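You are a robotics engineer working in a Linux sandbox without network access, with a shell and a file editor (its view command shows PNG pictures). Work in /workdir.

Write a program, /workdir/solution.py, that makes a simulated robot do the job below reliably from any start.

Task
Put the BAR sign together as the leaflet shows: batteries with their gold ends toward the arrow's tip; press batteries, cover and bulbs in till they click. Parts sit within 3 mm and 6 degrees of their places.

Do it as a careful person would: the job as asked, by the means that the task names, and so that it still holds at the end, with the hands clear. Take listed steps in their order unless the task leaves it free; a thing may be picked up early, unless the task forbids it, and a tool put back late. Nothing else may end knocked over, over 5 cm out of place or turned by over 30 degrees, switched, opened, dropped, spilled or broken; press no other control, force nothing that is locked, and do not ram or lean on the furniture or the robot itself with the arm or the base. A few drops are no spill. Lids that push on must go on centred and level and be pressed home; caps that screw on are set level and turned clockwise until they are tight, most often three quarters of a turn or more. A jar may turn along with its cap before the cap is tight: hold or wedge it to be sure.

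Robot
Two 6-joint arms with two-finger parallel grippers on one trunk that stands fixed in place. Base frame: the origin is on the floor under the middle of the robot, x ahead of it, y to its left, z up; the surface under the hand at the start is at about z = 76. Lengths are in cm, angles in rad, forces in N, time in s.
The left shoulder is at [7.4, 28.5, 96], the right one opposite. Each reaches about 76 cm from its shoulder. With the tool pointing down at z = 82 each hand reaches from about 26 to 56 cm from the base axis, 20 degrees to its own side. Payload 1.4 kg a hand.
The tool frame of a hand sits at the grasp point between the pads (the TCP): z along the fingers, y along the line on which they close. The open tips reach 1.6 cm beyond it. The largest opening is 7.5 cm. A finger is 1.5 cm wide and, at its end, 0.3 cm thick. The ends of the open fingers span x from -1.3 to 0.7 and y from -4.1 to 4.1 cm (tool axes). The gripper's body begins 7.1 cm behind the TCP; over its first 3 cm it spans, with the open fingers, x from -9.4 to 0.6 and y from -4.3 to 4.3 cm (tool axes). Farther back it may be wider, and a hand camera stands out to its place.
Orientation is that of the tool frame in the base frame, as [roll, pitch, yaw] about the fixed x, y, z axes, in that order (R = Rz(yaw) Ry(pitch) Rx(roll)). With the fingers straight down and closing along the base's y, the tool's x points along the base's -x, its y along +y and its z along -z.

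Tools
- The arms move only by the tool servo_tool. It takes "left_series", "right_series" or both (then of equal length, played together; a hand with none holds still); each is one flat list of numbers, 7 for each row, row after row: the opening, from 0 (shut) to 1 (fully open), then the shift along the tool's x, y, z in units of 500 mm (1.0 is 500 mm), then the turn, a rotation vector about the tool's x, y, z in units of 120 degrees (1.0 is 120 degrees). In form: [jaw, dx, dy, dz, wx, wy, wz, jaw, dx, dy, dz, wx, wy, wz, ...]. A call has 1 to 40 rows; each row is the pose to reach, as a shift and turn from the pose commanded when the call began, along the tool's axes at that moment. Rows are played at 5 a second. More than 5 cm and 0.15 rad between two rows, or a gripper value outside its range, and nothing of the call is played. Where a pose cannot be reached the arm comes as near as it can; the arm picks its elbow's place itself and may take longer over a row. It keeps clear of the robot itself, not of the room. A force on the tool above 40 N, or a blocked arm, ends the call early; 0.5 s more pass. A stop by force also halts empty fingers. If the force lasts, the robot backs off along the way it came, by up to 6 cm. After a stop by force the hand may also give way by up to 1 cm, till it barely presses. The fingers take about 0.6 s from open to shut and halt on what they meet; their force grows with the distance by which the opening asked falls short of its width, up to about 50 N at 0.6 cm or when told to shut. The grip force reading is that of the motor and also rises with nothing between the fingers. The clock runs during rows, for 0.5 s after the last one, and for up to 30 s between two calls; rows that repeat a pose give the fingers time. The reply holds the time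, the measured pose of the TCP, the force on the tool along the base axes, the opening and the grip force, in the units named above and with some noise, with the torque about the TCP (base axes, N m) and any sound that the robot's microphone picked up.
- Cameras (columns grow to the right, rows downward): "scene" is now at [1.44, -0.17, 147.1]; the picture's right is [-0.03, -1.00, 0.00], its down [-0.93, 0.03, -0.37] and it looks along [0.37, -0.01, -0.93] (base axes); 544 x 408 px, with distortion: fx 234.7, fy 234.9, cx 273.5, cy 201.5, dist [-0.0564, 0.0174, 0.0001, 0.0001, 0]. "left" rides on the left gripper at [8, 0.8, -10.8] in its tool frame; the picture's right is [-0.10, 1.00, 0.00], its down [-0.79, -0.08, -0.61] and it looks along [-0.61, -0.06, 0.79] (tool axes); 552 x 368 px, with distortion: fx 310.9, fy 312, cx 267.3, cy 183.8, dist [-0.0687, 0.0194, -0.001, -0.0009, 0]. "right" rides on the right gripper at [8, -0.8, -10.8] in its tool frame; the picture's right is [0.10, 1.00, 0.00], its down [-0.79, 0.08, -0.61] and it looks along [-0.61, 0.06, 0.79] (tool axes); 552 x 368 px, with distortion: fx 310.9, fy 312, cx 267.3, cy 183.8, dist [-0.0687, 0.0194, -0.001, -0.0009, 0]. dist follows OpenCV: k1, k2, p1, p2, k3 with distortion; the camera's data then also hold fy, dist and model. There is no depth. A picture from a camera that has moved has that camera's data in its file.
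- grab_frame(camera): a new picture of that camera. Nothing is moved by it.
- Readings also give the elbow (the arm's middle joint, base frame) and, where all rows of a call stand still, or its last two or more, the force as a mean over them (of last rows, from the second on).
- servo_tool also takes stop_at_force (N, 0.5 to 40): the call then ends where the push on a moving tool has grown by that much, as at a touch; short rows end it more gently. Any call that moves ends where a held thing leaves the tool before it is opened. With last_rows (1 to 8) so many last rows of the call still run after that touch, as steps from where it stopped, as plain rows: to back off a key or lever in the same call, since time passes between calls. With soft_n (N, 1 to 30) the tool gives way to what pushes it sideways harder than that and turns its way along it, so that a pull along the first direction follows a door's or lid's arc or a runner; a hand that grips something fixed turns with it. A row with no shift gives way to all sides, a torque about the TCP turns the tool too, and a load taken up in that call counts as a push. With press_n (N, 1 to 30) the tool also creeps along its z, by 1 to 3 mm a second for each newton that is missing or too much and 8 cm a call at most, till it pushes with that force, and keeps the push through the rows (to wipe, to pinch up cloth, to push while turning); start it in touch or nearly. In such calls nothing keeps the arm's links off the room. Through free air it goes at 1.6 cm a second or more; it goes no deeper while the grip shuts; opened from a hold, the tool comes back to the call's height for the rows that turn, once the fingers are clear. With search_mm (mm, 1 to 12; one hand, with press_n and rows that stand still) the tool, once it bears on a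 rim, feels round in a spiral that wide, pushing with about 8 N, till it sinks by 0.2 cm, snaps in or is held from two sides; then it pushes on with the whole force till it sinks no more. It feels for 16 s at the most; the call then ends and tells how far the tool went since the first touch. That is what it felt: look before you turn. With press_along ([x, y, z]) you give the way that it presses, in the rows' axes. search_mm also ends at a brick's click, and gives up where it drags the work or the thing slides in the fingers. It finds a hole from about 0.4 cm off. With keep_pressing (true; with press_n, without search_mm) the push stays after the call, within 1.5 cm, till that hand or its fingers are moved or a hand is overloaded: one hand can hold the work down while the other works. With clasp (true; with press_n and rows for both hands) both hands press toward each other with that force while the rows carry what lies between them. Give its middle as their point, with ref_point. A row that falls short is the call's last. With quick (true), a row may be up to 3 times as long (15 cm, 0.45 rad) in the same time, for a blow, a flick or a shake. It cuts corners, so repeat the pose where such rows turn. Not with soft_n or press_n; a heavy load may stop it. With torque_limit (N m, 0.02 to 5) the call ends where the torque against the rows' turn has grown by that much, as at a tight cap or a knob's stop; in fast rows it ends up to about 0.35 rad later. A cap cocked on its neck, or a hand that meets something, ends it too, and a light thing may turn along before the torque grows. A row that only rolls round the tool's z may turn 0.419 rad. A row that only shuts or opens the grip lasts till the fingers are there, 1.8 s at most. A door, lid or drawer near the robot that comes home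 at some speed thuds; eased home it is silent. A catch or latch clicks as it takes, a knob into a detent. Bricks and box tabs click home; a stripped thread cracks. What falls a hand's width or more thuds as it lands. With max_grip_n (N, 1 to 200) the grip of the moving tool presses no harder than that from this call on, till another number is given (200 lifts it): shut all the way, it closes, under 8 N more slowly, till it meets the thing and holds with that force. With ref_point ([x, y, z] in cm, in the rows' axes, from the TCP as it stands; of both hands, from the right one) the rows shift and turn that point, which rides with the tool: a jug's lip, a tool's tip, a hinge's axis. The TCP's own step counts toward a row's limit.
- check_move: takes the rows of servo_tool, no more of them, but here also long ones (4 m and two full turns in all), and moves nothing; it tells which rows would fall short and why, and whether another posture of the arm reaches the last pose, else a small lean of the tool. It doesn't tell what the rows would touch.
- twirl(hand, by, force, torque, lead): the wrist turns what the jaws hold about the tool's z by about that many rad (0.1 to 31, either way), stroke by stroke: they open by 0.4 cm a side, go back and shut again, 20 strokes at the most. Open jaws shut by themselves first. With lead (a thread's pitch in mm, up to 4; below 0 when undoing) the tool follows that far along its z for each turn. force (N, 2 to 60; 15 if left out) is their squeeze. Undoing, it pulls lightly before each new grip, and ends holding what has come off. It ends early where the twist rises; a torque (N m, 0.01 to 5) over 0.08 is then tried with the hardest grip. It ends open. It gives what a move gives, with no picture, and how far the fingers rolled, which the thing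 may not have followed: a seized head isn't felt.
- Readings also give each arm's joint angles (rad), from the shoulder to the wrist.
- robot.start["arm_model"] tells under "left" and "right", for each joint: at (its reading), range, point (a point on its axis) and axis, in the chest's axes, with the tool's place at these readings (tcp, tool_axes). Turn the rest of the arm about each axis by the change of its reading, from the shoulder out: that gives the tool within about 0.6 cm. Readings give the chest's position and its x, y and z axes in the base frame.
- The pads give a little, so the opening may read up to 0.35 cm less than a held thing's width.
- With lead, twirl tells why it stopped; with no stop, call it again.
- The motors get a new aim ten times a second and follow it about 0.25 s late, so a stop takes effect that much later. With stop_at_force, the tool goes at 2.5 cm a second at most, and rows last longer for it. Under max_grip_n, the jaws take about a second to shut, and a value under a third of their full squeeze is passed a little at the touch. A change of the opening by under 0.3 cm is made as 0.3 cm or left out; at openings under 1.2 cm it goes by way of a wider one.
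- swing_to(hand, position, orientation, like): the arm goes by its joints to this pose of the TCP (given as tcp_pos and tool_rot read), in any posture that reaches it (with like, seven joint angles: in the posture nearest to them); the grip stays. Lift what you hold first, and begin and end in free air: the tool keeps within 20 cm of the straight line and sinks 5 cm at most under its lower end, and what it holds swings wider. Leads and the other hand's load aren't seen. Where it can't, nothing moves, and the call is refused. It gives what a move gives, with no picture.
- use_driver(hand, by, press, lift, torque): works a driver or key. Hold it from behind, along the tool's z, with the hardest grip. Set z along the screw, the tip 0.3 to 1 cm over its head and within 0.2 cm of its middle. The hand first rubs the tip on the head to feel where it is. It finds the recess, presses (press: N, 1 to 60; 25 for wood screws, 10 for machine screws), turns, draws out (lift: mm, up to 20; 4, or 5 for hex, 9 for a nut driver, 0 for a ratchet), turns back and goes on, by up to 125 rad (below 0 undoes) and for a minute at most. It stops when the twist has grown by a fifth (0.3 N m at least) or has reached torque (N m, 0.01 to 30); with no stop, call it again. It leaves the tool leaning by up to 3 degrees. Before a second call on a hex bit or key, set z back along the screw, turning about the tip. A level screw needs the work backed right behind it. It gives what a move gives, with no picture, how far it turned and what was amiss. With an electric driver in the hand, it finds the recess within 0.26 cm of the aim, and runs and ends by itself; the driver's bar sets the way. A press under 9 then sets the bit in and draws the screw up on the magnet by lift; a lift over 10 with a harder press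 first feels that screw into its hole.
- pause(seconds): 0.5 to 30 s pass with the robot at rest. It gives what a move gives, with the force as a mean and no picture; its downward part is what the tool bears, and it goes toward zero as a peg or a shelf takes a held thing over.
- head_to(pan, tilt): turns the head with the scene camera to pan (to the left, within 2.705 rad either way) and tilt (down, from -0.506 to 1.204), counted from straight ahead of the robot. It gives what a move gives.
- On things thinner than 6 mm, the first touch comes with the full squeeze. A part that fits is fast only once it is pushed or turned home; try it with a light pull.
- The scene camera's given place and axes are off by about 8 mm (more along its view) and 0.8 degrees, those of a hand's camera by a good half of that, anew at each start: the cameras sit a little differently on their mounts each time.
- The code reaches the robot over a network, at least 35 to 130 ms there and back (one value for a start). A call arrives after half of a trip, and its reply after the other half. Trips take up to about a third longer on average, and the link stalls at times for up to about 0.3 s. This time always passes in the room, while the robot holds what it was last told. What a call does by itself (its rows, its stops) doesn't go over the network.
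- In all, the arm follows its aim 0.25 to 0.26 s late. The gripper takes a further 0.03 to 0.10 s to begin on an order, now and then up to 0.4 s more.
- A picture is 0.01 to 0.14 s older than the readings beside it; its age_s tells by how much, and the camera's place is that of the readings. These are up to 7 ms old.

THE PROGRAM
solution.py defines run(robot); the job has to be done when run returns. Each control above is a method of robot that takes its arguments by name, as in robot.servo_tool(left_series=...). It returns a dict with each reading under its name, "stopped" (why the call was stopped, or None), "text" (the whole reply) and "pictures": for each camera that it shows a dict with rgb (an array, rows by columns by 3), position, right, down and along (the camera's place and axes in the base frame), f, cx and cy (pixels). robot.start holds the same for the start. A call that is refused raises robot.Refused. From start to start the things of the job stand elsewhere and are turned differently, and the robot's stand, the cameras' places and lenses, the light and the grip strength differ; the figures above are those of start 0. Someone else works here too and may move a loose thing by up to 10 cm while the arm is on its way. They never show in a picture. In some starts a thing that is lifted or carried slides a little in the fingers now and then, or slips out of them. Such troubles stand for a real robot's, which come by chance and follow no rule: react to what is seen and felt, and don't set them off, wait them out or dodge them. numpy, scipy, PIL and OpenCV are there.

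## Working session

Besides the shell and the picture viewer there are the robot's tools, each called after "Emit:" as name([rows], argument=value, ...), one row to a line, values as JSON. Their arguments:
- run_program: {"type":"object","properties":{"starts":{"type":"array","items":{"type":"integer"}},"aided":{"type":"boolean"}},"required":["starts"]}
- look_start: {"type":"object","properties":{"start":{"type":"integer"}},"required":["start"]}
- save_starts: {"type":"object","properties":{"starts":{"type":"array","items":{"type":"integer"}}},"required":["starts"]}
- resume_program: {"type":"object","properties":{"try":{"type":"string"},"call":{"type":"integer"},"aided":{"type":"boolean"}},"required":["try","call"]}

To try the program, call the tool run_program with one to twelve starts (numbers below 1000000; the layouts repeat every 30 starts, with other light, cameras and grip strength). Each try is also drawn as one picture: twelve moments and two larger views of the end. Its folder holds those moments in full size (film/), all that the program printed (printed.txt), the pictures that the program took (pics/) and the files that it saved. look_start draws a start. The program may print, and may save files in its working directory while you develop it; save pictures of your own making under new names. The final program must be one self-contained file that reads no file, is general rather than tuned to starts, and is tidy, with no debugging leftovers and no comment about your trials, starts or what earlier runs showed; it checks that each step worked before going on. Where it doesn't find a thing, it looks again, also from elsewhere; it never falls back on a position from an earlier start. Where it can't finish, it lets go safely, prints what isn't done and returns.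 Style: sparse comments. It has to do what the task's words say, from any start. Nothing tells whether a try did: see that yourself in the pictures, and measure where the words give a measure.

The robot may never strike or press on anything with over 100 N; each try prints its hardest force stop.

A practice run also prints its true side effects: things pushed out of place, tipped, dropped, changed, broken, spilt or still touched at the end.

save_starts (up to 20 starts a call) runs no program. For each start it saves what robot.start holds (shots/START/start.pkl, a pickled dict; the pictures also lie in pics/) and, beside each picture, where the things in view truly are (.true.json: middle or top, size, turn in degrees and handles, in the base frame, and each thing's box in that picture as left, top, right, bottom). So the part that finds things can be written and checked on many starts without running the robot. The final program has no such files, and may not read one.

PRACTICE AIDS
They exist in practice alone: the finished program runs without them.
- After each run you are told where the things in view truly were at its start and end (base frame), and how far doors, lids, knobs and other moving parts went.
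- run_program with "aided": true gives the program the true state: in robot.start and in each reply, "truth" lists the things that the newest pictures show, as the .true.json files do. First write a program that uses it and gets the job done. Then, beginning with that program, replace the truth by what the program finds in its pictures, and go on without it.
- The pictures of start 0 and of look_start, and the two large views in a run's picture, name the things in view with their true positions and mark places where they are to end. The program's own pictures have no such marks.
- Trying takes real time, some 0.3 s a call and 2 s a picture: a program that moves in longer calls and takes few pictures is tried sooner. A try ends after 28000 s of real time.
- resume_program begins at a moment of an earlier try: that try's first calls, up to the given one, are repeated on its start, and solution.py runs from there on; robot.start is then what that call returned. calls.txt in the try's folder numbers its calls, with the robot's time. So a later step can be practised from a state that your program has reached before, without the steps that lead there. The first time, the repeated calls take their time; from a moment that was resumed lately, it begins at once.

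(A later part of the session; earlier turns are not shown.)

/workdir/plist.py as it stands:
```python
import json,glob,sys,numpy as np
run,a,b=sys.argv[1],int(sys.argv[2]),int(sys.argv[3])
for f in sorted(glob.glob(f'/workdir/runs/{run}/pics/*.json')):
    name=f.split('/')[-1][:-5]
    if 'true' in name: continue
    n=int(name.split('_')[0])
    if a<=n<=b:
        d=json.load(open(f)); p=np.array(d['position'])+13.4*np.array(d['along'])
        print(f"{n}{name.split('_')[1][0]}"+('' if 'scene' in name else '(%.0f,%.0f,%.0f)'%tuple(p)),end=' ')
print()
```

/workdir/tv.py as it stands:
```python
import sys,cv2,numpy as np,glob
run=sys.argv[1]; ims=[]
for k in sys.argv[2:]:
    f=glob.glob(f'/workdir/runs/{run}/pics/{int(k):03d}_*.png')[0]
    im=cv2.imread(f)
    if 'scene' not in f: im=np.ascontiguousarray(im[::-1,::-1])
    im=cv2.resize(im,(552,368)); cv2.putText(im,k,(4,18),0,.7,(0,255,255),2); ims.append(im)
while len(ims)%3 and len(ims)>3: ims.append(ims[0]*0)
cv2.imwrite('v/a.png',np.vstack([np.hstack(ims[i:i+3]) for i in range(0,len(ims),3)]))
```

```bash
cd /workdir
cat replay.py; sed -n 985,1028p solution.py; python3 plist.py 073_start140 0 400; python3 plist.py 073_start146 0 400
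```

```text
# python3 replay.py RUN START : feeds a plain run's recorded pictures through Dev (servo replies are synthesized)
import sys,json,os
exec(open(os.environ.get('LIB','/workdir/lib.py')).read()); exec(open('/workdir/dev.py').read())
from PIL import Image
run,start=sys.argv[1],sys.argv[2]
files=[f for f in sorted(glob.glob(f'/workdir/runs/{run}/pics/*.json')) if not os.path.basename(f).startswith('000') and 'true' not in f]
S0=pickle.load(open(f'/workdir/shots/{start}/start.pkl','rb'))
class Done(Exception): pass
def loadpic(f):
    d=json.load(open(f)); d['rgb']=np.asarray(Image.open(f[:-5]+'.png').convert('RGB')); return d
class Fake:
    class Refused(Exception): pass
    def __init__(s): s.start=S0; s.i=0; s.t=0; s.job=None; s.cmd={}; s.width={'left':7.5,'right':7.5}; s.span=2.5; s.snap=False
    def reply(s,side,T):
        arm=s.job.arms[side=='right']
        q=arm.inverse(T[None],None,False)[0][0]
        return {side+'_tcp_pos':T[:3,3].tolist(),side+'_tool_rot':Rotation.from_matrix(T[:3,:3]).as_euler('xyz').tolist(),side+'_joint angles':np.insert(q,2,0).tolist(),
                side+'_width':s.width[side],side+'_contact_force':[0,0,0],'stopped':None,'text':'','t':s.t,'heard':'snap' if s.snap else None}
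    def head_to(s,**k): return {'stopped':None}
    def swing_to(s,hand,position,orientation,like): return s.reply(hand,pose(position,Rotation.from_euler('xyz',orientation).as_matrix()))
    def servo_tool(s,**k):
        side=list(k)[0].split('_')[0]; row=np.array(k[side+'_series'][-7:]); arm=s.job.arms[side=='right']
        T=arm.command@motion(np.r_[row[4:]*120*DEG,row[1:4]*50])
        s.width[side]=row[0]*7.5 if row[0]>0 else s.span
        q=arm.inverse(T[None],arm.q,False)[0]-TRAIL*arm.way
        return s.reply(side,arm.chain(q)[0][0])
    def grab_frame(s,camera):
        if s.i>=len(files): raise Done
        f=files[s.i]; s.i+=1; n=int(os.path.basename(f)[:3])
        if camera not in f: print('MISMATCH',camera,f); raise Done
        d=loadpic(f); SPY.n=n
        if camera!='scene':
            arm=s.job.arms[camera=='right']; T=Picture(d).place@inv(MOUNT[camera])
            off=between(arm.read,T)
            if norm(off[3:])>0.45 or norm(off[:3])>0.04: print('   pic',n,'differs',off[3:],np.round(off[:3]/DEG,1))
            arm.note(s.reply(camera,T))
        return {'pictures':{camera:d},'stopped':None}
class Re(Dev):
    def press(s): s.say('  pressed (assumed)'); return True
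    def take(s,part,arm,hold,tool):
        FAKE.span=hold[1]-0.05; return super().take(part,arm,hold,tool)
    def spot(s,part,pic,within):
        if super().spot(part,pic,within): return True
        if sys._getframe(1).f_code.co_name=='set_down': return super().spot(part,pic,9)
        return False
    def descend(s,arm,tool,*a):
        try: return super().descend(arm,tool,*a)
        except Trouble as t: print('descend',t)
FAKE=Fake(); SPY=Spy(FAKE); T0=time.time()
job=Re(SPY); FAKE.job=job; JOB[:]=[job]
MOUNT={a.side:a.mount.copy() for a in job.arms}
os.makedirs(f'/workdir/runs/R{run}',exist_ok=True); os.chdir(f'/workdir/runs/R{run}')
try: job.assemble()
except Done: pass
finally: save('pics',PICS); save('states',STATES)
    @property
    def tool(self):
        """Where the tool truly is, as far as is known."""
        return self.predicted(self.q, self.way, self.errors)[0]

    def learn(self, tool, info):
        """Refits the arm's errors with one more sighting of the tool's true pose."""
        floor = np.diag(np.square([0.0015] * 3 + [0.05] * 3))
        weight = np.linalg.cholesky(np.linalg.inv(np.linalg.inv(info + 1e-3 * np.eye(6)) + floor)).T
        self.sightings.append((self.q, self.way, tool, weight))
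        q, way, seen, weights = (np.array(column) for column in zip(*self.sightings))

        def miss(errors):
            D = inv(seen) @ self.predicted(q, way, errors)
            return (weights @ np.c_[rotvec(D[:, :3, :3]), D[:, :3, 3]][..., None])[..., 0]

        prior = np.diag(1 / ERROR_SPREAD ** 2)
        for _ in range(3):
            r = miss(self.errors)
            J = np.array([(miss(self.errors + e) - r).ravel() for e in np.eye(len(prior)) * 1e-5]).T / 1e-5
            weighted = J.T * np.repeat(1 / (1 + (r ** 2).sum(1) / 40), 6)
            self.errors = self.errors - np.linalg.solve(weighted @ J + prior, weighted @ r.ravel() + prior @ self.errors)

    def play(self, poses, opening=None):
        """Sends commanded poses to the robot and tells whether all of them were played."""
        self.opening = float(np.clip(self.opening if opening is None else opening, 0, FULL))
        for i in range(0, len(poses), 40):
            moves = [between(self.command, T) for T in poses[i:i + 40]]
            rows = [np.r_[self.opening / FULL, d[3:] / 50, d[:3] / (120 * DEG)] for d in moves]
            try:
                reply = self.robot.servo_tool(**{self.side + '_series': np.ravel(rows).tolist()})
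            except self.robot.Refused as refusal:
                self.astray = True
                raise Trouble(f'a move was refused ({refusal})')
            self.note(reply)
            self.heard += reply.get('heard') or ''
            self.command = poses[i:i + 40][-1]
            if reply['stopped'] or 'out of reach' in reply['text']:
                for arm in (self, self.partner) if reply['stopped'] else (self,):  # a stop resets both arms' commands
                    arm.command, arm.aim, arm.astray = arm.read, arm.q, True
                return False
        return True

    def rows(self, aims, pace=1.0):
0l(27,6,99) 0r(22,-51,99) 0s 1l(27,6,99) 2r(22,-51,99) 6s 9l(56,16,92) 11l(57,24,86) 13l(56,6,87) 16l(57,28,85) 19l(48,19,87) 21l(48,1,87) 26r(55,1,92) 28r(50,6,89) 30r(56,-1,86) 33r(47,-2,88) 35r(51,-25,95) 37r(57,-33,93) 41l(39,25,86) 44l(47,17,88) 46l(41,25,81) 51l(40,25,81) 54l(63,28,85) 56l(62,28,83) 59l(62,28,81) 67l(63,28,86) 69l(49,17,83) 75l(49,17,83) 78l(59,28,84) 80l(60,28,83) 83l(60,28,81) 91l(60,28,85) 94s 97r(70,-40,87) 99r(59,-31,88) 102r(65,-27,88) 104r(72,-40,85) 109r(72,-39,85) 112r(36,11,82) 119r(36,12,84) 123l(39,11,82) 127l(39,11,82) 129l(60,29,85) 132l(60,28,83) 135l(60,28,82) 143l(60,28,85) 147r(61,-18,88) 149r(62,-31,84) 153r(62,-31,84) 156r(39,0,81) 162r(39,0,84) 166l(39,-2,82) 170l(39,-2,82) 173l(60,21,85) 175l(60,21,83) 177l(60,21,83) 179l(60,21,82) 182l(60,21,81) 188l(60,21,86) 191r(68,-27,85) 193r(69,-26,85) 198r(69,-25,84) 200r(38,2,81) 207r(38,2,83) 211l(40,3,82) 215l(40,3,82) 223s 225l(45,12,88) 228l(47,12,83) 232l(47,12,83) 240l(35,9,84) 244l(35,11,82) 248l(34,11,82) 256l(35,3,82) 258l(35,4,82) 262l(34,4,82) 265l(35,11,80) 271l(35,10,83) 273l(32,10,82) 277l(32,10,82) 280l(58,16,85) 282l(58,15,83) 285l(59,15,82) 290l(58,15,85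) 293r(61,-19,89) 296r(65,-17,85) 300r(65,-17,84) 302r(39,0,81) 308r(39,0,84) 312l(39,-1,82) 316l(40,-1,83) 318l(60,11,85) 320l(61,10,83) 322l(61,10,83) 325l(60,10,82) 330l(60,10,86) 334r(48,-33,91) 336r(49,-34,86) 340r(49,-34,86) 342r(35,-12,82) 348r(34,-12,84) 352l(35,-13,83) 356l(36,-12,83) 358l(66,15,86) 360l(66,15,84) 362l(66,15,84) 365l(66,15,82) 372l(65,15,86) 376r(48,-40,91) 378r(49,-39,86) 383r(48,-39,86) 385r(59,6,87) 387r(60,6,86) 389r(60,6,86) 392r(60,6,84) 
0l(27,6,99) 0r(24,-49,100) 0s 1l(27,6,99) 2r(24,-49,100) 6s 9l(56,19,91) 11l(57,29,86) 13l(56,11,87) 16l(57,33,85) 19l(48,24,87) 21l(48,6,87) 26r(55,5,92) 28r(50,11,90) 30r(56,4,87) 33r(47,3,88) 35r(51,-20,95) 37r(57,-27,93) 41l(37,44,87) 44l(38,45,82) 49l(38,45,82) 52l(62,33,84) 54l(62,33,83) 57l(62,33,82) 66l(62,33,86) 69l(41,23,87) 71l(42,22,81) 76l(42,22,82) 78l(59,33,85) 81l(59,33,83) 84l(59,33,82) 93l(59,33,85) 95s 98r(69,-33,88) 100r(58,-24,89) 103r(63,-18,88) 105r(60,-34,89) 108r(72,-35,85) 118s 120r(69,-33,92) 123r(59,-24,88) 125r(63,-18,88) 128r(61,-34,89) 130r(71,-35,85) 134r(71,-35,85) 137r(36,12,85) 143r(37,13,87) 147l(38,12,88) 149l(40,12,82) 154l(40,12,82) 156l(61,34,85) 158l(61,33,83) 161l(61,33,82) 169l(60,34,85) 173r(61,-24,85) 177r(60,-24,84) 179r(34,5,81) 186r(34,5,84) 190l(34,4,82) 194l(34,4,82) 196l(61,26,85) 198l(61,26,83) 201l(61,26,82) 207l(60,26,85) 210r(66,-18,85) 215r(67,-18,85) 217r(39,3,82) 223r(39,3,84) 227l(38,4,82) 231l(39,4,82) 233l(59,21,85) 235l(59,20,83) 239l(59,20,82) 244l(59,21,85) 246l(59,21,83) 248l(59,21,83) 251l(59,20,82) 256l(59,20,86) 260r(64,-35,85) 264r(63,-34,84) 266r(35,1,81) 273r(35,1,84) 276l(34,-0,82) 281l(35,0,82) 283l(60,15,85) 285l(60,15,83) 288l(60,15,82) 293l(60,15,85) 297r(48,-29,91) 299r(49,-28,86) 303r(49,-28,86) 305r(35,-11,82) 311r(35,-11,84) 315l(34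,-12,83) 319l(35,-11,83) 321l(65,21,86) 323l(65,20,84) 326l(65,20,82) 334l(65,20,86) 337r(48,-35,91) 339r(49,-35,86) 343r(49,-35,86) 345r(35,-11,82) 352r(35,-11,84) 355l(34,-12,83) 359l(35,-11,83) 361l(60,10,86) 364l(60,10,84) 367l(60,10,83) 374l(60,10,86) 377r(54,-29,92) 379r(55,-29,85) 384r(55,-29,86) 386r(34,-3,82) 392r(35,-3,84) 395l(34,-4,83) 399l(35,-4,83) 
```

```bash
cd /workdir && cmp solution.py solution_072.py && python3 tv.py 073_start140 211 215 223 225 228 232 && cp v/a.png v/s140.png && sed -n 208,226p runs/073_start140/calls.txt && python3 tv.py 073_start146 98 108 118 120 130 134 && cp v/a.png v/s146.png && sed -n 104,120p runs/073_start146/calls.txt
```

```text
208 410.9 s servo_tool
209 412.1 s servo_tool
210 412.1 s grab_frame
211 424.0 s servo_tool
212 426.7 s servo_tool
213 427.9 s servo_tool
214 429.4 s servo_tool
215 430.6 s servo_tool
216 432.2 s servo_tool
217 432.2 s grab_frame
218 439.7 s servo_tool
219 439.7 s grab_frame
220 441.8 s servo_tool
221 443.3 s servo_tool
222 444.5 s servo_tool
223 444.5 s grab_frame
224 449.3 s servo_tool
225 449.4 s grab_frame
226 452.2 s servo_tool
104 195.0 s grab_frame
105 198.5 s servo_tool
106 198.5 s grab_frame
107 200.8 s servo_tool
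108 202.3 s servo_tool
109 203.5 s servo_tool
110 203.5 s grab_frame
111 210.1 s servo_tool
112 210.2 s grab_frame
113 213.0 s servo_tool
114 214.1 s servo_tool
115 215.7 s servo_tool
116 217.0 s servo_tool
117 218.4 s servo_tool
118 218.4 s grab_frame
119 226.4 s servo_tool
120 231.2 s servo_tool
```

View /workdir/v/s140.png

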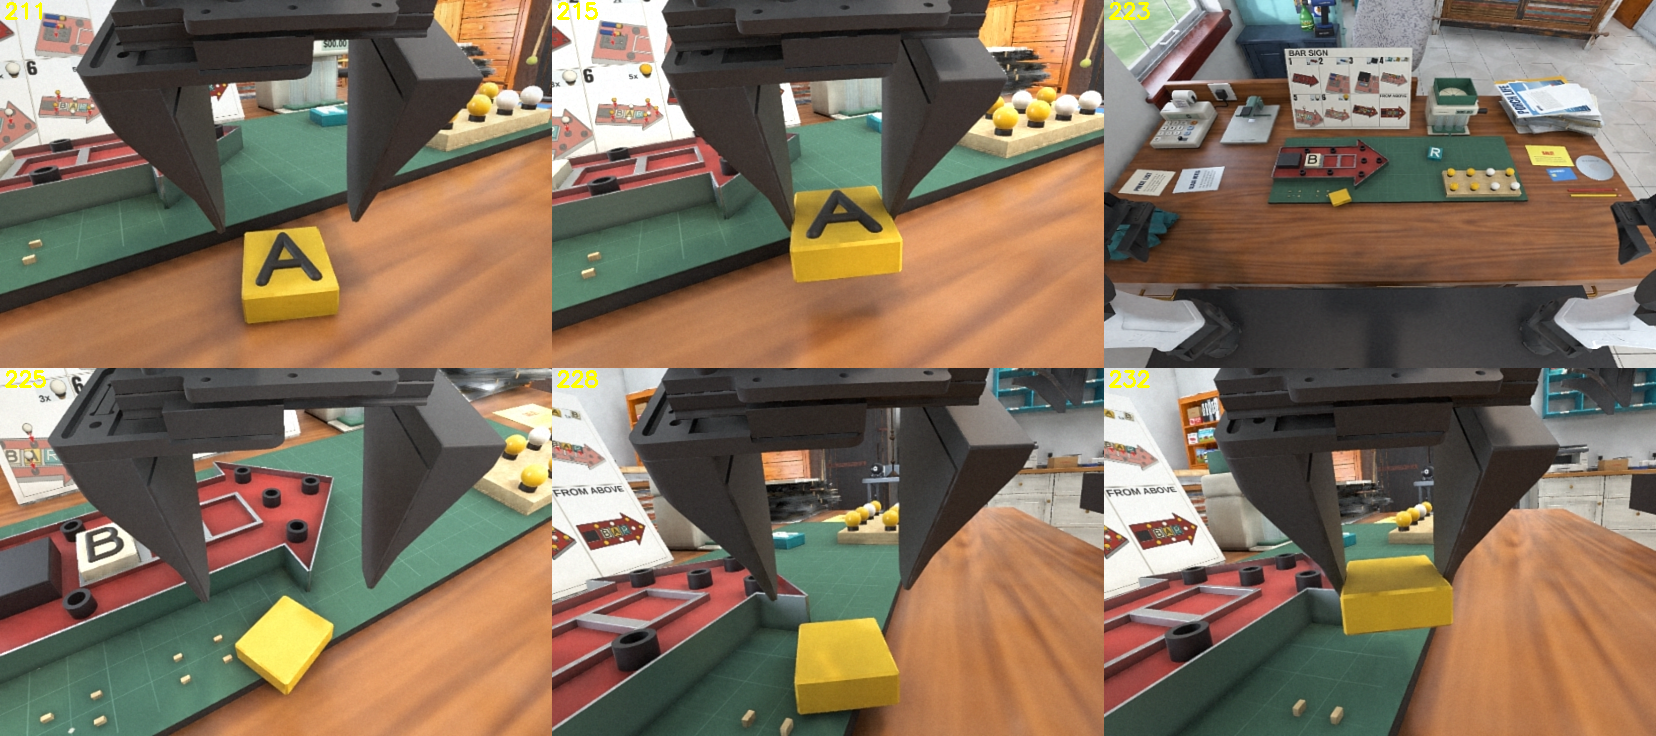

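View /workdir/v/s146.png

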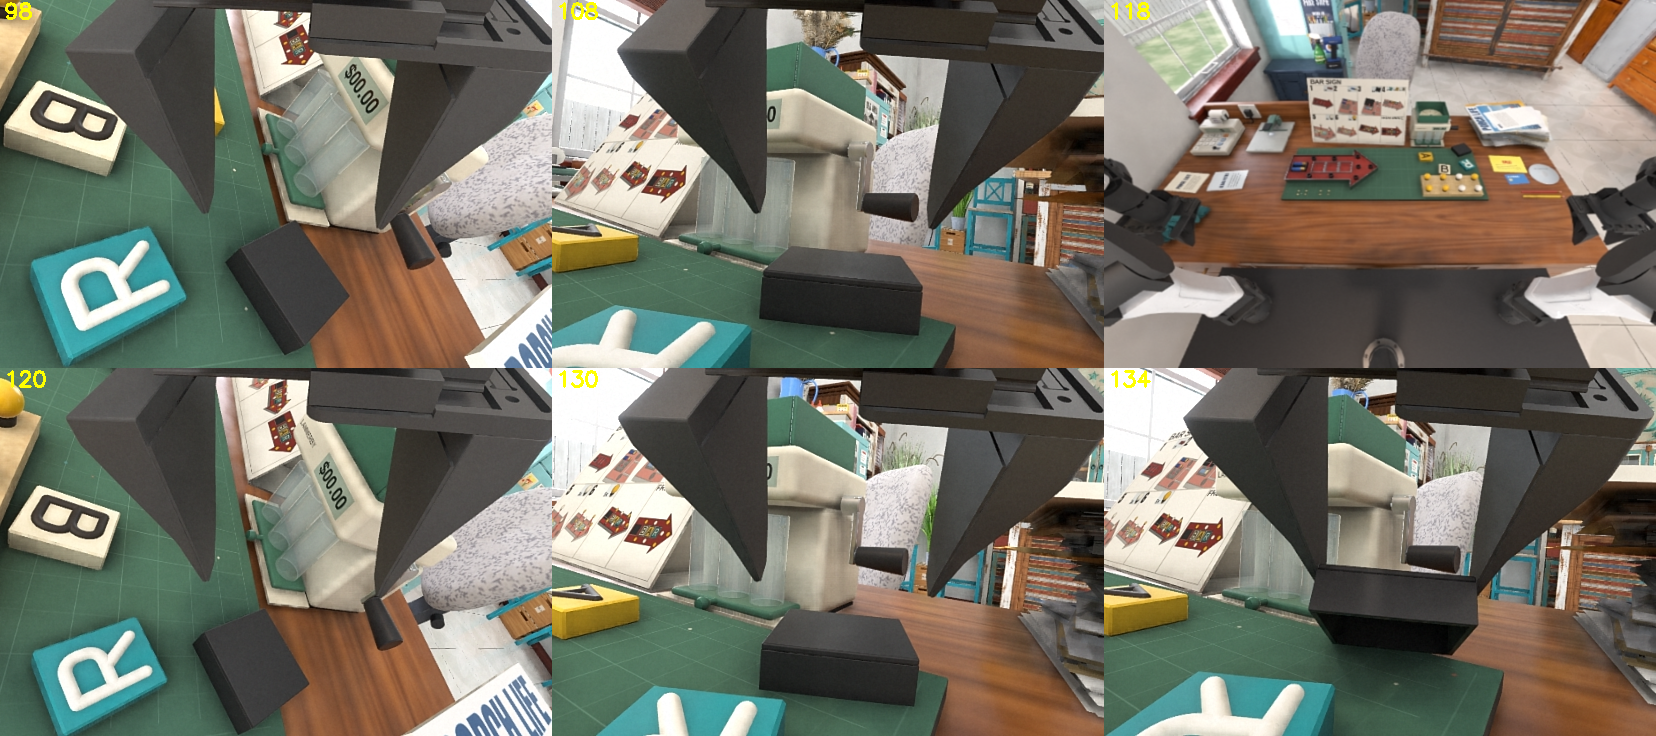

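Emit:
run_program(starts=[150,151,152,153,154,155,156,157,158,159])

```text
start 150: the program ran to its end; ended at 835 s after 471 calls; force stops 0; side effects: none; picture: runs/075_start150/film.png
truly, at the start (base frame, cm): cream letter tile middle [55.3, -35.4, 78.2], turned -96.0 degrees; yellow letter tile middle [55.9, -28.0, 78.2], turned 111.0 degrees; teal letter tile middle [62.1, -19.5, 78.2], turned -81.0 degrees; yellow globe bulb middle [43.9, -21.5, 79.9], turned -90.0 degrees; yellow globe bulb middle [49.7, -21.5, 79.9], turned -90.0 degrees; white globe bulb middle [43.9, -33.5, 79.9], turned -90.0 degrees; white globe bulb middle [49.7, -33.5, 79.9], turned -90.0 degrees; yellow globe bulb middle [49.7, -27.5, 79.9], turned -90.0 degrees; yellow globe bulb middle [49.7, -39.5, 79.9], turned -90.0 degrees; white globe bulb middle [43.9, -39.5, 79.9], turned -90.0 degrees; yellow globe bulb middle [43.9, -27.5, 79.9], turned -90.0 degrees; battery middle [34.9, 18.8, 76.7], turned 135.0 degrees; battery middle [38.9, 25.5, 77.4], turned -179.0 degrees; battery cover middle [66.0, -41.2, 78.2], turned 9.0 degrees; arrow sign middle [56.0, 14.9, 78.8], turned -90.0 degrees; green project board middle [55.5, -5.5, 77.5], turned -90.0 degrees
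truly, at the end (base frame, cm): cream letter tile middle [56.0, 20.9, 80.0], turned -90.0 degrees; yellow letter tile middle [56.0, 15.5, 80.0], turned -90.0 degrees; teal letter tile middle [56.0, 10.1, 80.0], turned -90.0 degrees; yellow globe bulb middle [62.0, 5.5, 81.2], turned -29.0 degrees; yellow globe bulb middle [56.0, 0.1, 81.2], turned -59.0 degrees; white globe bulb middle [61.0, 15.1, 81.2], turned -15.0 degrees; white globe bulb middle [51.0, 15.1, 81.2], turned -75.0 degrees; yellow globe bulb middle [50.0, 5.5, 81.2], turned -76.0 degrees; yellow globe bulb middle [51.0, 23.6, 81.2], turned 14.0 degrees; white globe bulb middle [56.0, 4.9, 81.2], turned -16.0 degrees; yellow globe bulb middle [61.0, 23.6, 81.2], turned -15.0 degrees; battery cover middle [56.0, 28.4, 80.1], turned 90.0 degrees; teal t-shirt middle [29.1, 68.9, 79.1], its own corners (two of the hem, then the upper outer ends) [[25.9, 67.8, 76.9], [28.5, 67.1, 76.1], [34.9, 60.3, 76.1], [26.4, 78.9, 76.2]], the middle of its top edge [33.5, 70.6, 76.2], 21% lying open; blunt pencil middle [42.5, -65.1, 76.4], turned -91.0 degrees; blunt pencil middle [44.7, -65.1, 76.4], turned -90.0 degrees; folded booklet middle [51.0, 58.0, 76.1], turned 5.0 degrees
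truly, parts that move: coin tube rack slides from 0 (shut) to 40 (open) mm: -0 at the start, -0 to -0 on the way, -0 at the end; coin sorter crank turns from 0 (shut) to 360 (open) degrees: -0 at the start, -0 to -0 on the way, -0 at the end
The sign is assembled.

start 151: the program ran to its end; ended at 455 s after 165 calls; force stops 0; side effects: none; picture: runs/075_start151/film.png
truly, at the start (base frame, cm): cream letter tile middle [64.0, -18.9, 78.2], turned -102.0 degrees; yellow letter tile middle [72.0, -14.2, 78.2], turned 94.0 degrees; teal letter tile middle [63.6, -32.8, 78.2], turned 106.0 degrees; yellow globe bulb middle [48.9, -16.5, 79.9], turned -90.0 degrees; yellow globe bulb middle [54.7, -16.5, 79.9], turned -90.0 degrees; white globe bulb middle [48.9, -28.5, 79.9], turned -90.0 degrees; white globe bulb middle [54.7, -28.5, 79.9], turned -90.0 degrees; yellow globe bulb middle [54.7, -22.5, 79.9], turned -90.0 degrees; yellow globe bulb middle [54.7, -34.5, 79.9], turned -90.0 degrees; white globe bulb middle [48.9, -34.5, 79.9], turned -90.0 degrees; yellow globe bulb middle [48.9, -22.5, 79.9], turned -90.0 degrees; battery middle [42.7, 15.1, 76.7], turned -28.0 degrees; battery middle [45.5, 30.6, 77.9], turned 145.0 degrees; battery cover middle [76.8, -33.9, 77.9], turned 85.0 degrees; blunt pencil middle [47.5, -60.1, 76.4], turned -91.0 degrees; blunt pencil middle [49.7, -60.1, 76.4], turned -90.0 degrees
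truly, at the end (base frame, cm): cream letter tile middle [64.0, -18.9, 78.2], turned -101.0 degrees; yellow letter tile middle [72.0, -14.2, 78.2], turned 94.0 degrees; teal letter tile middle [63.6, -32.8, 78.2], turned 106.0 degrees; yellow globe bulb middle [48.9, -16.5, 79.9], turned -90.0 degrees; yellow globe bulb middle [54.7, -16.5, 79.9], turned -90.0 degrees; white globe bulb middle [48.9, -28.5, 79.9], turned -90.0 degrees; white globe bulb middle [54.7, -28.5, 79.9], turned -90.0 degrees; yellow globe bulb middle [54.7, -22.5, 79.9], turned -90.0 degrees; yellow globe bulb middle [54.7, -34.5, 79.9], turned -90.0 degrees; white globe bulb middle [48.9, -34.5, 79.9], turned -90.0 degrees; yellow globe bulb middle [48.9, -22.5, 79.9], turned -90.0 degrees; battery middle [59.5, 33.4, 79.9], turned -90.0 degrees; battery middle [62.5, 33.4, 80.0], turned -91.0 degrees; battery cover middle [85.5, -38.4, 77.0], turned 46.0 degrees; teal t-shirt middle [34.1, 73.9, 79.1], its own corners (two of the hem, then the upper outer ends) [[30.9, 72.8, 76.9], [33.5, 72.2, 76.1], [39.9, 65.3, 76.1], [31.4, 83.9, 76.2]], the middle of its top edge [38.4, 75.6, 76.2], 21% lying open; blunt pencil middle [47.5, -60.1, 76.4], turned -91.0 degrees
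truly, parts that move: coin tube rack slides from 0 (shut) to 40 (open) mm: -0 at the start, -0 to -0 on the way, -0 at the end; coin sorter crank turns from 0 (shut) to 360 (open) degrees: -0 at the start, -0 to -0 on the way, -0 at the end
Trying again: the cover cannot be gripped.
Trying again: the cover cannot be gripped.
Trying again: the cover cannot be gripped.
Trying again: the cover cannot be gripped.
Trying again: the cover cannot be gripped.
Trying again: the cover cannot be gripped.
Trying again: the cover cannot be gripped.
Trying again: the cover cannot be gripped.
Trying again: the cover cannot be gripped.
Trying again: the cover cannot be gripped.
Trying again: the cover cannot be gripped.
Trying again: the cover cannot be gripped.
Trying again: the cover cannot be gripped.
Trying again: the cover cannot be gripped.
Trying again: the cover cannot be gripped.
Trying again: the cover cannot be gripped.
Trying again: the cover cannot be gripped.
Trying again: the cover cannot be gripped.
Giving up: the cover is not in its place.
Not done: cover, tile B, tile A, tile R, white bulb, white bulb, white bulb, yellow bulb, yellow bulb, yellow bulb, yellow bulb, yellow bulb

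start 152: the program ran to its end; ended at 941 s after 529 calls; force stops 0; side effects: none; picture: runs/075_start152/film.png
truly, at the start (base frame, cm): cream letter tile middle [56.7, -32.0, 78.2], turned -90.0 degrees; yellow letter tile middle [62.4, -23.8, 78.2], turned 58.0 degrees; teal letter tile middle [57.9, -41.6, 78.2], turned -141.0 degrees; yellow globe bulb middle [43.9, -21.5, 79.9], turned -90.0 degrees; yellow globe bulb middle [49.7, -21.5, 79.9], turned -90.0 degrees; white globe bulb middle [43.9, -33.5, 79.9], turned -90.0 degrees; white globe bulb middle [49.7, -33.5, 79.9], turned -90.0 degrees; yellow globe bulb middle [49.7, -27.5, 79.9], turned -90.0 degrees; yellow globe bulb middle [49.7, -39.5, 79.9], turned -90.0 degrees; white globe bulb middle [43.9, -39.5, 79.9], turned -90.0 degrees; yellow globe bulb middle [43.9, -27.5, 79.9], turned -90.0 degrees; battery middle [43.7, 17.0, 77.9], turned -90.0 degrees; battery middle [35.5, 22.1, 76.7], turned 91.0 degrees; battery cover middle [69.8, -40.9, 78.2], turned -80.0 degrees; blunt pencil middle [42.5, -65.1, 76.4], turned -91.0 degrees; blunt pencil middle [44.7, -65.1, 76.4], turned -90.0 degrees
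truly, at the end (base frame, cm): cream letter tile middle [56.0, 20.9, 80.0], turned -90.0 degrees; yellow letter tile middle [56.0, 15.4, 80.0], turned -90.0 degrees; teal letter tile middle [56.0, 10.1, 80.0], turned -90.0 degrees; yellow globe bulb middle [62.0, 5.5, 81.2], turned -29.0 degrees; yellow globe bulb middle [56.0, 0.1, 81.2], turned -75.0 degrees; white globe bulb middle [61.0, 15.1, 81.2], turned -15.0 degrees; white globe bulb middle [51.0, 15.1, 81.2], turned 0.0 degrees; yellow globe bulb middle [50.0, 5.5, 81.2], turned -45.0 degrees; yellow globe bulb middle [51.0, 23.6, 81.2], turned -16.0 degrees; white globe bulb middle [56.0, 4.9, 81.2], turned 1.0 degrees; yellow globe bulb middle [61.0, 23.6, 81.2], turned 0.0 degrees; battery cover middle [56.0, 28.4, 80.1], turned -90.0 degrees; teal t-shirt middle [29.1, 68.9, 79.1], its own corners (two of the hem, then the upper outer ends) [[25.9, 67.8, 76.9], [28.5, 67.1, 76.1], [34.9, 60.3, 76.1], [26.4, 78.9, 76.2]], the middle of its top edge [33.5, 70.6, 76.2], 21% lying open; blunt pencil middle [42.5, -65.1, 76.4], turned -91.0 degrees; blunt pencil middle [44.7, -65.1, 76.4], turned -90.0 degrees; folded booklet middle [51.0, 58.0, 76.1], turned 5.0 degrees
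truly, parts that move: coin tube rack slides from 0 (shut) to 40 (open) mm: -0 at the start, -0 to -0 on the way, -0 at the end; coin sorter crank turns from 0 (shut) to 360 (open) degrees: -0 at the start, -0 to -0 on the way, -0 at the end
Trying again: the tile A is not where it was.
The sign is assembled.

start 153: the program ran to its end; ended at 933 s after 519 calls; force stops 0; side effects: none; picture: runs/075_start153/film.png
truly, at the start (base frame, cm): cream letter tile middle [63.5, -23.7, 78.2], turned 165.0 degrees; yellow letter tile middle [70.8, -23.8, 78.2], turned 82.0 degrees; teal letter tile middle [71.1, -30.6, 78.2], turned 9.0 degrees; yellow globe bulb middle [48.9, -16.5, 79.9], turned -90.0 degrees; yellow globe bulb middle [54.7, -16.5, 79.9], turned -90.0 degrees; white globe bulb middle [48.9, -28.5, 79.9], turned -90.0 degrees; white globe bulb middle [54.7, -28.5, 79.9], turned -90.0 degrees; yellow globe bulb middle [54.7, -22.5, 79.9], turned -90.0 degrees; yellow globe bulb middle [54.7, -34.5, 79.9], turned -90.0 degrees; white globe bulb middle [48.9, -34.5, 79.9], turned -90.0 degrees; yellow globe bulb middle [48.9, -22.5, 79.9], turned -90.0 degrees; battery middle [42.3, 19.4, 76.7], turned 114.0 degrees; battery middle [40.1, 32.9, 76.7], turned -144.0 degrees; battery cover middle [70.3, -39.4, 78.2], turned 102.0 degrees; blunt pencil middle [47.5, -60.1, 76.4], turned -91.0 degrees; blunt pencil middle [49.7, -60.1, 76.4], turned -90.0 degrees
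truly, at the end (base frame, cm): cream letter tile middle [61.1, 25.8, 80.0], turned -90.0 degrees; yellow letter tile middle [61.0, 20.4, 80.0], turned -90.0 degrees; teal letter tile middle [61.0, 15.0, 80.0], turned -90.0 degrees; yellow globe bulb middle [67.0, 10.3, 81.2], turned -59.0 degrees; yellow globe bulb middle [61.0, 4.9, 81.2], turned -75.0 degrees; white globe bulb middle [66.0, 19.9, 81.2], turned -27.0 degrees; white globe bulb middle [56.0, 19.9, 81.2], turned -28.0 degrees; yellow globe bulb middle [55.0, 10.3, 81.2], turned -60.0 degrees; yellow globe bulb middle [56.1, 28.4, 81.2], turned -13.0 degrees; white globe bulb middle [61.0, 9.7, 81.2], turned -44.0 degrees; yellow globe bulb middle [66.1, 28.4, 81.2], turned 1.0 degrees; battery cover middle [61.1, 33.2, 80.1], turned 90.0 degrees; teal t-shirt middle [34.1, 73.9, 79.1], its own corners (two of the hem, then the upper outer ends) [[30.9, 72.8, 76.9], [33.5, 72.1, 76.1], [39.9, 65.3, 76.1], [31.4, 83.9, 76.2]], the middle of its top edge [38.5, 75.6, 76.2], 21% lying open; blunt pencil middle [47.5, -60.1, 76.4], turned -91.0 degrees; blunt pencil middle [49.7, -60.1, 76.4], turned -90.0 degrees; top right desk drawer middle [35.5, -52.0, 59.5], slid to 0.0 (shut 0.0, open 29.7)
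truly, parts that move: coin tube rack slides from 0 (shut) to 40 (open) mm: -0 at the start, -0 to -0 on the way, -0 at the end; coin sorter crank turns from 0 (shut) to 360 (open) degrees: -0 at the start, -0 to -0 on the way, -0 at the end; top right desk drawer slides from 0 (shut) to 297 (open) mm: 0 at the start, 0 to 0 on the way, 0 at the end
The sign is assembled.

start 154: the program ran to its end; ended at 938 s after 525 calls; force stops 0; side effects: none; picture: runs/075_start154/film.png
truly, at the start (base frame, cm): cream letter tile middle [57.1, -20.1, 78.2], turned -66.0 degrees; yellow letter tile middle [58.2, -30.6, 78.2], turned 88.0 degrees; teal letter tile middle [57.5, -43.5, 78.2], turned 173.0 degrees; yellow globe bulb middle [43.9, -21.5, 79.9], turned -90.0 degrees; yellow globe bulb middle [49.7, -21.5, 79.9], turned -90.0 degrees; white globe bulb middle [43.9, -33.5, 79.9], turned -90.0 degrees; white globe bulb middle [49.7, -33.5, 79.9], turned -90.0 degrees; yellow globe bulb middle [49.7, -27.5, 79.9], turned -90.0 degrees; yellow globe bulb middle [49.7, -39.5, 79.9], turned -90.0 degrees; white globe bulb middle [43.9, -39.5, 79.9], turned -90.0 degrees; yellow globe bulb middle [43.9, -27.5, 79.9], turned -90.0 degrees; battery middle [42.2, 10.6, 77.9], turned -99.0 degrees; battery middle [40.7, 29.3, 77.9], turned -168.0 degrees; battery cover middle [71.0, -39.7, 78.2], turned 59.0 degrees; blunt pencil middle [42.5, -65.1, 76.4], turned -91.0 degrees; blunt pencil middle [44.7, -65.1, 76.4], turned -90.0 degrees
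truly, at the end (base frame, cm): cream letter tile middle [55.9, 20.9, 80.0], turned -90.0 degrees; yellow letter tile middle [55.9, 15.5, 80.0], turned -90.0 degrees; teal letter tile middle [55.9, 10.1, 80.0], turned -90.0 degrees; yellow globe bulb middle [62.0, 5.5, 81.2], turned -29.0 degrees; yellow globe bulb middle [56.0, 0.1, 81.2], turned -89.0 degrees; white globe bulb middle [60.9, 15.1, 81.2], turned 30.0 degrees; white globe bulb middle [50.9, 15.1, 81.2], turned -30.0 degrees; yellow globe bulb middle [50.0, 5.5, 81.2], turned -45.0 degrees; yellow globe bulb middle [50.9, 23.6, 81.2], turned 46.0 degrees; white globe bulb middle [56.0, 4.9, 81.2], turned 1.0 degrees; yellow globe bulb middle [60.9, 23.6, 81.2], turned 0.0 degrees; battery cover middle [55.9, 28.4, 80.1], turned 90.0 degrees; teal t-shirt middle [29.1, 68.9, 79.1], its own corners (two of the hem, then the upper outer ends) [[25.9, 67.8, 76.9], [28.5, 67.1, 76.1], [34.9, 60.3, 76.1], [26.4, 78.9, 76.2]], the middle of its top edge [33.5, 70.6, 76.2], 21% lying open; blunt pencil middle [42.5, -65.1, 76.4], turned -91.0 degrees; blunt pencil middle [44.7, -65.1, 76.4], turned -90.0 degrees; folded booklet middle [51.0, 58.0, 76.1], turned 5.0 degrees
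truly, parts that move: coin tube rack slides from 0 (shut) to 40 (open) mm: -0 at the start, -0 to -0 on the way, -0 at the end; coin sorter crank turns from 0 (shut) to 360 (open) degrees: -0 at the start, -0 to -0 on the way, -0 at the end
Trying again: a finger met something.
The sign is assembled.

start 155: the program ran to its end; ended at 887 s after 514 calls; force stops 0; side effects: none; picture: runs/075_start155/film.png
truly, at the start (base frame, cm): cream letter tile middle [71.3, -33.0, 78.2], turned -177.0 degrees; yellow letter tile middle [62.3, -27.9, 78.2], turned 156.0 degrees; teal letter tile middle [61.7, -45.0, 78.2], turned -90.0 degrees; yellow globe bulb middle [48.9, -26.5, 79.9], turned -90.0 degrees; yellow globe bulb middle [54.7, -26.5, 79.9], turned -90.0 degrees; white globe bulb middle [48.9, -38.5, 79.9], turned -90.0 degrees; white globe bulb middle [54.7, -38.5, 79.9], turned -90.0 degrees; yellow globe bulb middle [54.7, -32.5, 79.9], turned -90.0 degrees; yellow globe bulb middle [54.7, -44.5, 79.9], turned -90.0 degrees; white globe bulb middle [48.9, -44.5, 79.9], turned -90.0 degrees; yellow globe bulb middle [48.9, -32.5, 79.9], turned -90.0 degrees; battery middle [48.7, 12.0, 77.9], turned -90.0 degrees; battery middle [43.3, 17.5, 76.7], turned 85.0 degrees; battery cover middle [70.1, -49.5, 78.1], turned -4.0 degrees; blunt pencil middle [47.5, -70.1, 76.4], turned -91.0 degrees; arrow sign middle [61.0, 9.9, 78.8], turned -90.0 degrees
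truly, at the end (base frame, cm): cream letter tile middle [60.9, 15.9, 80.0], turned -90.0 degrees; yellow letter tile middle [60.9, 10.5, 80.0], turned -90.0 degrees; teal letter tile middle [60.9, 5.1, 80.0], turned -90.0 degrees; yellow globe bulb middle [65.9, 18.6, 81.2], turned -14.0 degrees; yellow globe bulb middle [54.9, 0.5, 81.2], turned -75.0 degrees; white globe bulb middle [65.9, 10.1, 81.2], turned -12.0 degrees; white globe bulb middle [55.9, 10.1, 81.2], turned -14.0 degrees; yellow globe bulb middle [66.9, 0.5, 81.2], turned 2.0 degrees; yellow globe bulb middle [55.9, 18.6, 81.2], turned 16.0 degrees; white globe bulb middle [60.9, -0.1, 81.2], turned -59.0 degrees; yellow globe bulb middle [60.9, -4.9, 81.2], turned -105.0 degrees; battery cover middle [60.9, 23.4, 80.1], turned 90.0 degrees; teal t-shirt middle [34.1, 63.9, 79.1], its own corners (two of the hem, then the upper outer ends) [[30.9, 62.8, 76.9], [33.5, 62.1, 76.1], [39.9, 55.3, 76.1], [31.4, 73.9, 76.2]], the middle of its top edge [38.5, 65.6, 76.2], 21% lying open; folded booklet middle [56.0, 53.0, 76.1], turned 5.0 degrees; top left desk drawer middle [35.5, 59.6, 59.5], slid to 0.0 (shut 0.0, open 29.7); blunt pencil middle [47.5, -70.1, 76.4], turned -91.0 degrees
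truly, parts that move: coin tube rack slides from 0 (shut) to 40 (open) mm: -0 at the start, -0 to -0 on the way, -0 at the end; top left desk drawer slides from 0 (shut) to 297 (open) mm: 0 at the start, 0 to 0 on the way, 0 at the end
The sign is assembled.

start 156: the program ran to its end; ended at 843 s after 479 calls; force stops 0; side effects: none; picture: runs/075_start156/film.png
truly, at the start (base frame, cm): cream letter tile middle [56.7, -32.0, 78.2], turned -90.0 degrees; yellow letter tile middle [61.1, -23.2, 78.2], turned 35.0 degrees; teal letter tile middle [55.2, -38.9, 78.2], turned -93.0 degrees; yellow globe bulb middle [43.9, -21.5, 79.9], turned -90.0 degrees; yellow globe bulb middle [49.7, -21.5, 79.9], turned -90.0 degrees; white globe bulb middle [43.9, -33.5, 79.9], turned -90.0 degrees; white globe bulb middle [49.7, -33.5, 79.9], turned -90.0 degrees; yellow globe bulb middle [49.7, -27.5, 79.9], turned -90.0 degrees; yellow globe bulb middle [49.7, -39.5, 79.9], turned -90.0 degrees; white globe bulb middle [43.9, -39.5, 79.9], turned -90.0 degrees; yellow globe bulb middle [43.9, -27.5, 79.9], turned -90.0 degrees; battery middle [37.8, 17.2, 76.7], turned 159.0 degrees; battery middle [37.5, 29.9, 76.7], turned 78.0 degrees; battery cover middle [70.4, -42.1, 78.0], turned -22.0 degrees; blunt pencil middle [42.5, -65.1, 76.4], turned -91.0 degrees; blunt pencil middle [44.7, -65.1, 76.4], turned -90.0 degrees
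truly, at the end (base frame, cm): cream letter tile middle [55.9, 20.9, 80.0], turned -90.0 degrees; yellow letter tile middle [55.9, 15.4, 80.0], turned -90.0 degrees; teal letter tile middle [56.0, 10.0, 80.0], turned -90.0 degrees; yellow globe bulb middle [61.9, 5.5, 81.2], turned -31.0 degrees; yellow globe bulb middle [55.9, 0.1, 81.2], turned -75.0 degrees; white globe bulb middle [60.9, 15.1, 81.2], turned -14.0 degrees; white globe bulb middle [50.9, 15.1, 81.2], turned 0.0 degrees; yellow globe bulb middle [49.9, 5.5, 81.2], turned -46.0 degrees; yellow globe bulb middle [50.9, 23.6, 81.2], turned 29.0 degrees; white globe bulb middle [55.9, 4.9, 81.2], turned 0.0 degrees; yellow globe bulb middle [60.9, 23.6, 81.2], turned 0.0 degrees; battery cover middle [55.9, 28.4, 80.1], turned 90.0 degrees; teal t-shirt middle [29.1, 68.9, 79.1], its own corners (two of the hem, then the upper outer ends) [[25.9, 67.8, 76.9], [28.5, 67.2, 76.1], [34.9, 60.3, 76.1], [26.4, 78.9, 76.2]], the middle of its top edge [33.4, 70.6, 76.2], 21% lying open; blunt pencil middle [42.5, -65.1, 76.4], turned -91.0 degrees; blunt pencil middle [44.7, -65.1, 76.4], turned -90.0 degrees; folded booklet middle [51.0, 58.0, 76.1], turned 5.0 degrees
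truly, parts that move: coin tube rack slides from 0 (shut) to 40 (open) mm: -0 at the start, -0 to -0 on the way, -0 at the end; coin sorter crank turns from 0 (shut) to 360 (open) degrees: -0 at the start, -0 to -0 on the way, -0 at the end
The sign is assembled.

start 157: the program ran to its end; ended at 921 s after 510 calls; force stops 0; side effects: none; picture: runs/075_start157/film.png
truly, at the start (base frame, cm): cream letter tile middle [70.7, -33.7, 78.2], turned 162.0 degrees; yellow letter tile middle [66.3, -24.7, 78.2], turned 138.0 degrees; teal letter tile middle [60.8, -36.7, 78.2], turned -34.0 degrees; yellow globe bulb middle [48.9, -26.5, 79.9], turned -90.0 degrees; yellow globe bulb middle [54.7, -26.5, 79.9], turned -90.0 degrees; white globe bulb middle [48.9, -38.5, 79.9], turned -90.0 degrees; white globe bulb middle [54.7, -38.5, 79.9], turned -90.0 degrees; yellow globe bulb middle [54.7, -32.5, 79.9], turned -90.0 degrees; yellow globe bulb middle [54.7, -44.5, 79.9], turned -90.0 degrees; white globe bulb middle [48.9, -44.5, 79.9], turned -90.0 degrees; yellow globe bulb middle [48.9, -32.5, 79.9], turned -90.0 degrees; battery middle [41.4, 9.0, 76.7], turned 140.0 degrees; battery middle [43.3, 19.9, 76.7], turned -58.0 degrees; battery cover middle [71.3, -42.0, 78.2], turned -90.0 degrees; blunt pencil middle [47.5, -70.1, 76.4], turned -91.0 degrees; green project board middle [60.5, -10.5, 77.5], turned -90.0 degrees
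truly, at the end (base frame, cm): cream letter tile middle [60.9, 15.9, 80.0], turned -90.0 degrees; yellow letter tile middle [60.9, 10.5, 80.0], turned -90.0 degrees; teal letter tile middle [60.9, 5.1, 80.0], turned -90.0 degrees; yellow globe bulb middle [66.0, 18.6, 81.2], turned -17.0 degrees; yellow globe bulb middle [54.9, 0.5, 81.2], turned -61.0 degrees; white globe bulb middle [65.9, 10.1, 81.2], turned -15.0 degrees; white globe bulb middle [55.9, 10.1, 81.2], turned -1.0 degrees; yellow globe bulb middle [56.0, 18.6, 81.2], turned -14.0 degrees; yellow globe bulb middle [66.9, 0.5, 81.2], turned -105.0 degrees; white globe bulb middle [60.9, -0.1, 81.2], turned -16.0 degrees; yellow globe bulb middle [60.9, -4.9, 81.2], turned -46.0 degrees; battery cover middle [61.0, 23.4, 80.1], turned -90.0 degrees; teal t-shirt middle [34.1, 63.9, 79.1], its own corners (two of the hem, then the upper outer ends) [[30.9, 62.8, 76.9], [33.5, 62.1, 76.1], [39.9, 55.3, 76.1], [31.4, 73.9, 76.2]], the middle of its top edge [38.5, 65.6, 76.2], 21% lying open; blunt pencil middle [47.5, -70.1, 76.4], turned -91.0 degrees; blunt pencil middle [49.7, -70.1, 76.4], turned -90.0 degrees; folded booklet middle [56.0, 53.0, 76.1], turned 5.0 degrees
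truly, parts that move: coin tube rack slides from 0 (shut) to 40 (open) mm: -0 at the start, -0 to -0 on the way, -0 at the end; coin sorter crank turns from 0 (shut) to 360 (open) degrees: -0 at the start, -0 to -0 on the way, -0 at the end
Trying again: the cover is not where it was.
The sign is assembled.

start 158: the program ran to its end; ended at 903 s after 503 calls; force stops 0; side effects: none; picture: runs/075_start158/film.png
truly, at the start (base frame, cm): cream letter tile middle [71.5, -25.9, 78.2], turned 61.0 degrees; yellow letter tile middle [62.3, -30.5, 78.2], turned -82.0 degrees; teal letter tile middle [65.2, -49.8, 78.0], turned 27.0 degrees; yellow globe bulb middle [48.9, -26.5, 79.9], turned -90.0 degrees; yellow globe bulb middle [54.7, -26.5, 79.9], turned -90.0 degrees; white globe bulb middle [48.9, -38.5, 79.9], turned -90.0 degrees; white globe bulb middle [54.7, -38.5, 79.9], turned -90.0 degrees; yellow globe bulb middle [54.7, -32.5, 79.9], turned -90.0 degrees; yellow globe bulb middle [54.7, -44.5, 79.9], turned -90.0 degrees; white globe bulb middle [48.9, -44.5, 79.9], turned -90.0 degrees; yellow globe bulb middle [48.9, -32.5, 79.9], turned -90.0 degrees; battery middle [43.4, 12.4, 77.3], turned -154.0 degrees; battery middle [39.7, 21.7, 76.7], turned 122.0 degrees; battery cover middle [76.4, -44.4, 78.0], turned 85.0 degrees; arrow sign middle [61.0, 9.9, 78.8], turned -90.0 degrees; blunt pencil middle [47.5, -70.1, 76.4], turned -91.0 degrees
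truly, at the end (base frame, cm): cream letter tile middle [60.9, 15.9, 80.0], turned -90.0 degrees; yellow letter tile middle [60.9, 10.5, 80.0], turned -90.0 degrees; teal letter tile middle [60.9, 5.1, 80.0], turned -90.0 degrees; yellow globe bulb middle [66.9, 0.5, 81.2], turned -15.0 degrees; yellow globe bulb middle [60.9, -4.9, 81.2], turned -75.0 degrees; white globe bulb middle [65.9, 10.1, 81.2], turned -13.0 degrees; white globe bulb middle [55.9, 10.1, 81.2], turned -28.0 degrees; yellow globe bulb middle [54.9, 0.5, 81.2], turned -59.0 degrees; yellow globe bulb middle [56.0, 18.6, 81.2], turned -14.0 degrees; white globe bulb middle [60.9, -0.1, 81.2], turned -15.0 degrees; yellow globe bulb middle [66.0, 18.6, 81.2], turned 0.0 degrees; battery cover middle [61.0, 23.4, 80.1], turned -90.0 degrees; teal t-shirt middle [34.1, 63.9, 79.1], its own corners (two of the hem, then the upper outer ends) [[30.9, 62.8, 76.9], [33.5, 62.1, 76.1], [39.9, 55.3, 76.1], [31.4, 73.9, 76.2]], the middle of its top edge [38.5, 65.6, 76.2], 21% lying open; folded booklet middle [56.0, 53.0, 76.1], turned 5.0 degrees; blunt pencil middle [47.5, -70.1, 76.4], turned -91.0 degrees; top left desk drawer middle [35.5, 59.6, 59.5], slid to 0.0 (shut 0.0, open 29.7)
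truly, parts that move: coin tube rack slides from 0 (shut) to 40 (open) mm: -0 at the start, -0 to -0 on the way, -0 at the end; coin sorter crank turns from 0 (shut) to 360 (open) degrees: -0 at the start, -0 to -0 on the way, -0 at the end; top left desk drawer slides from 0 (shut) to 297 (open) mm: 0 at the start, 0 to 0 on the way, 0 at the end
Trying again: the right arm was stopped.
The sign is assembled.

start 159: the program ran to its end; ended at 878 s after 486 calls; force stops 0; side effects: none; picture: runs/075_start159/film.png
truly, at the start (base frame, cm): cream letter tile middle [61.0, -46.9, 78.2], turned -85.0 degrees; yellow letter tile middle [71.0, -31.0, 78.2], turned -90.0 degrees; teal letter tile middle [63.9, -29.9, 78.2], turned -4.0 degrees; yellow globe bulb middle [48.9, -26.5, 79.9], turned -90.0 degrees; yellow globe bulb middle [54.7, -26.5, 79.9], turned -90.0 degrees; white globe bulb middle [48.9, -38.5, 79.9], turned -90.0 degrees; white globe bulb middle [54.7, -38.5, 79.9], turned -90.0 degrees; yellow globe bulb middle [54.7, -32.5, 79.9], turned -90.0 degrees; yellow globe bulb middle [54.7, -44.5, 79.9], turned -90.0 degrees; white globe bulb middle [48.9, -44.5, 79.9], turned -90.0 degrees; yellow globe bulb middle [48.9, -32.5, 79.9], turned -90.0 degrees; battery middle [42.2, 10.7, 76.7], turned 141.0 degrees; battery middle [40.1, 20.9, 76.7], turned 145.0 degrees; battery cover middle [70.2, -40.6, 78.2], turned 36.0 degrees; blunt pencil middle [47.5, -70.1, 76.4], turned -91.0 degrees; arrow sign middle [61.0, 9.9, 78.8], turned -90.0 degrees
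truly, at the end (base frame, cm): cream letter tile middle [61.0, 15.9, 80.0], turned -90.0 degrees; yellow letter tile middle [61.0, 10.5, 80.0], turned -90.0 degrees; teal letter tile middle [61.0, 5.1, 80.0], turned -90.0 degrees; yellow globe bulb middle [67.0, 0.4, 81.2], turned -30.0 degrees; yellow globe bulb middle [61.0, -4.9, 81.2], turned -75.0 degrees; white globe bulb middle [66.0, 10.0, 81.2], turned -15.0 degrees; white globe bulb middle [56.0, 10.1, 81.2], turned -16.0 degrees; yellow globe bulb middle [55.0, 0.5, 81.2], turned -60.0 degrees; yellow globe bulb middle [56.1, 18.6, 81.2], turned -46.0 degrees; white globe bulb middle [61.0, -0.1, 81.2], turned -15.0 degrees; yellow globe bulb middle [66.1, 18.5, 81.2], turned -15.0 degrees; battery cover middle [61.1, 23.4, 80.1], turned 90.0 degrees; teal t-shirt middle [34.1, 63.9, 79.1], its own corners (two of the hem, then the upper outer ends) [[30.9, 62.8, 76.9], [33.5, 62.1, 76.1], [39.9, 55.3, 76.1], [31.4, 73.9, 76.2]], the middle of its top edge [38.5, 65.6, 76.2], 21% lying open; blunt pencil middle [47.5, -70.1, 76.4], turned -91.0 degrees; blunt pencil middle [49.7, -70.1, 76.4], turned -90.0 degrees; folded booklet middle [56.0, 53.0, 76.1], turned 5.0 degrees
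truly, parts that move: coin tube rack slides from 0 (shut) to 40 (open) mm: -0 at the start, -0 to -0 on the way, -0 at the end; coin sorter crank turns from 0 (shut) to 360 (open) degrees: -0 at the start, -0 to -0 on the way, -0 at the end
The sign is assembled.
```

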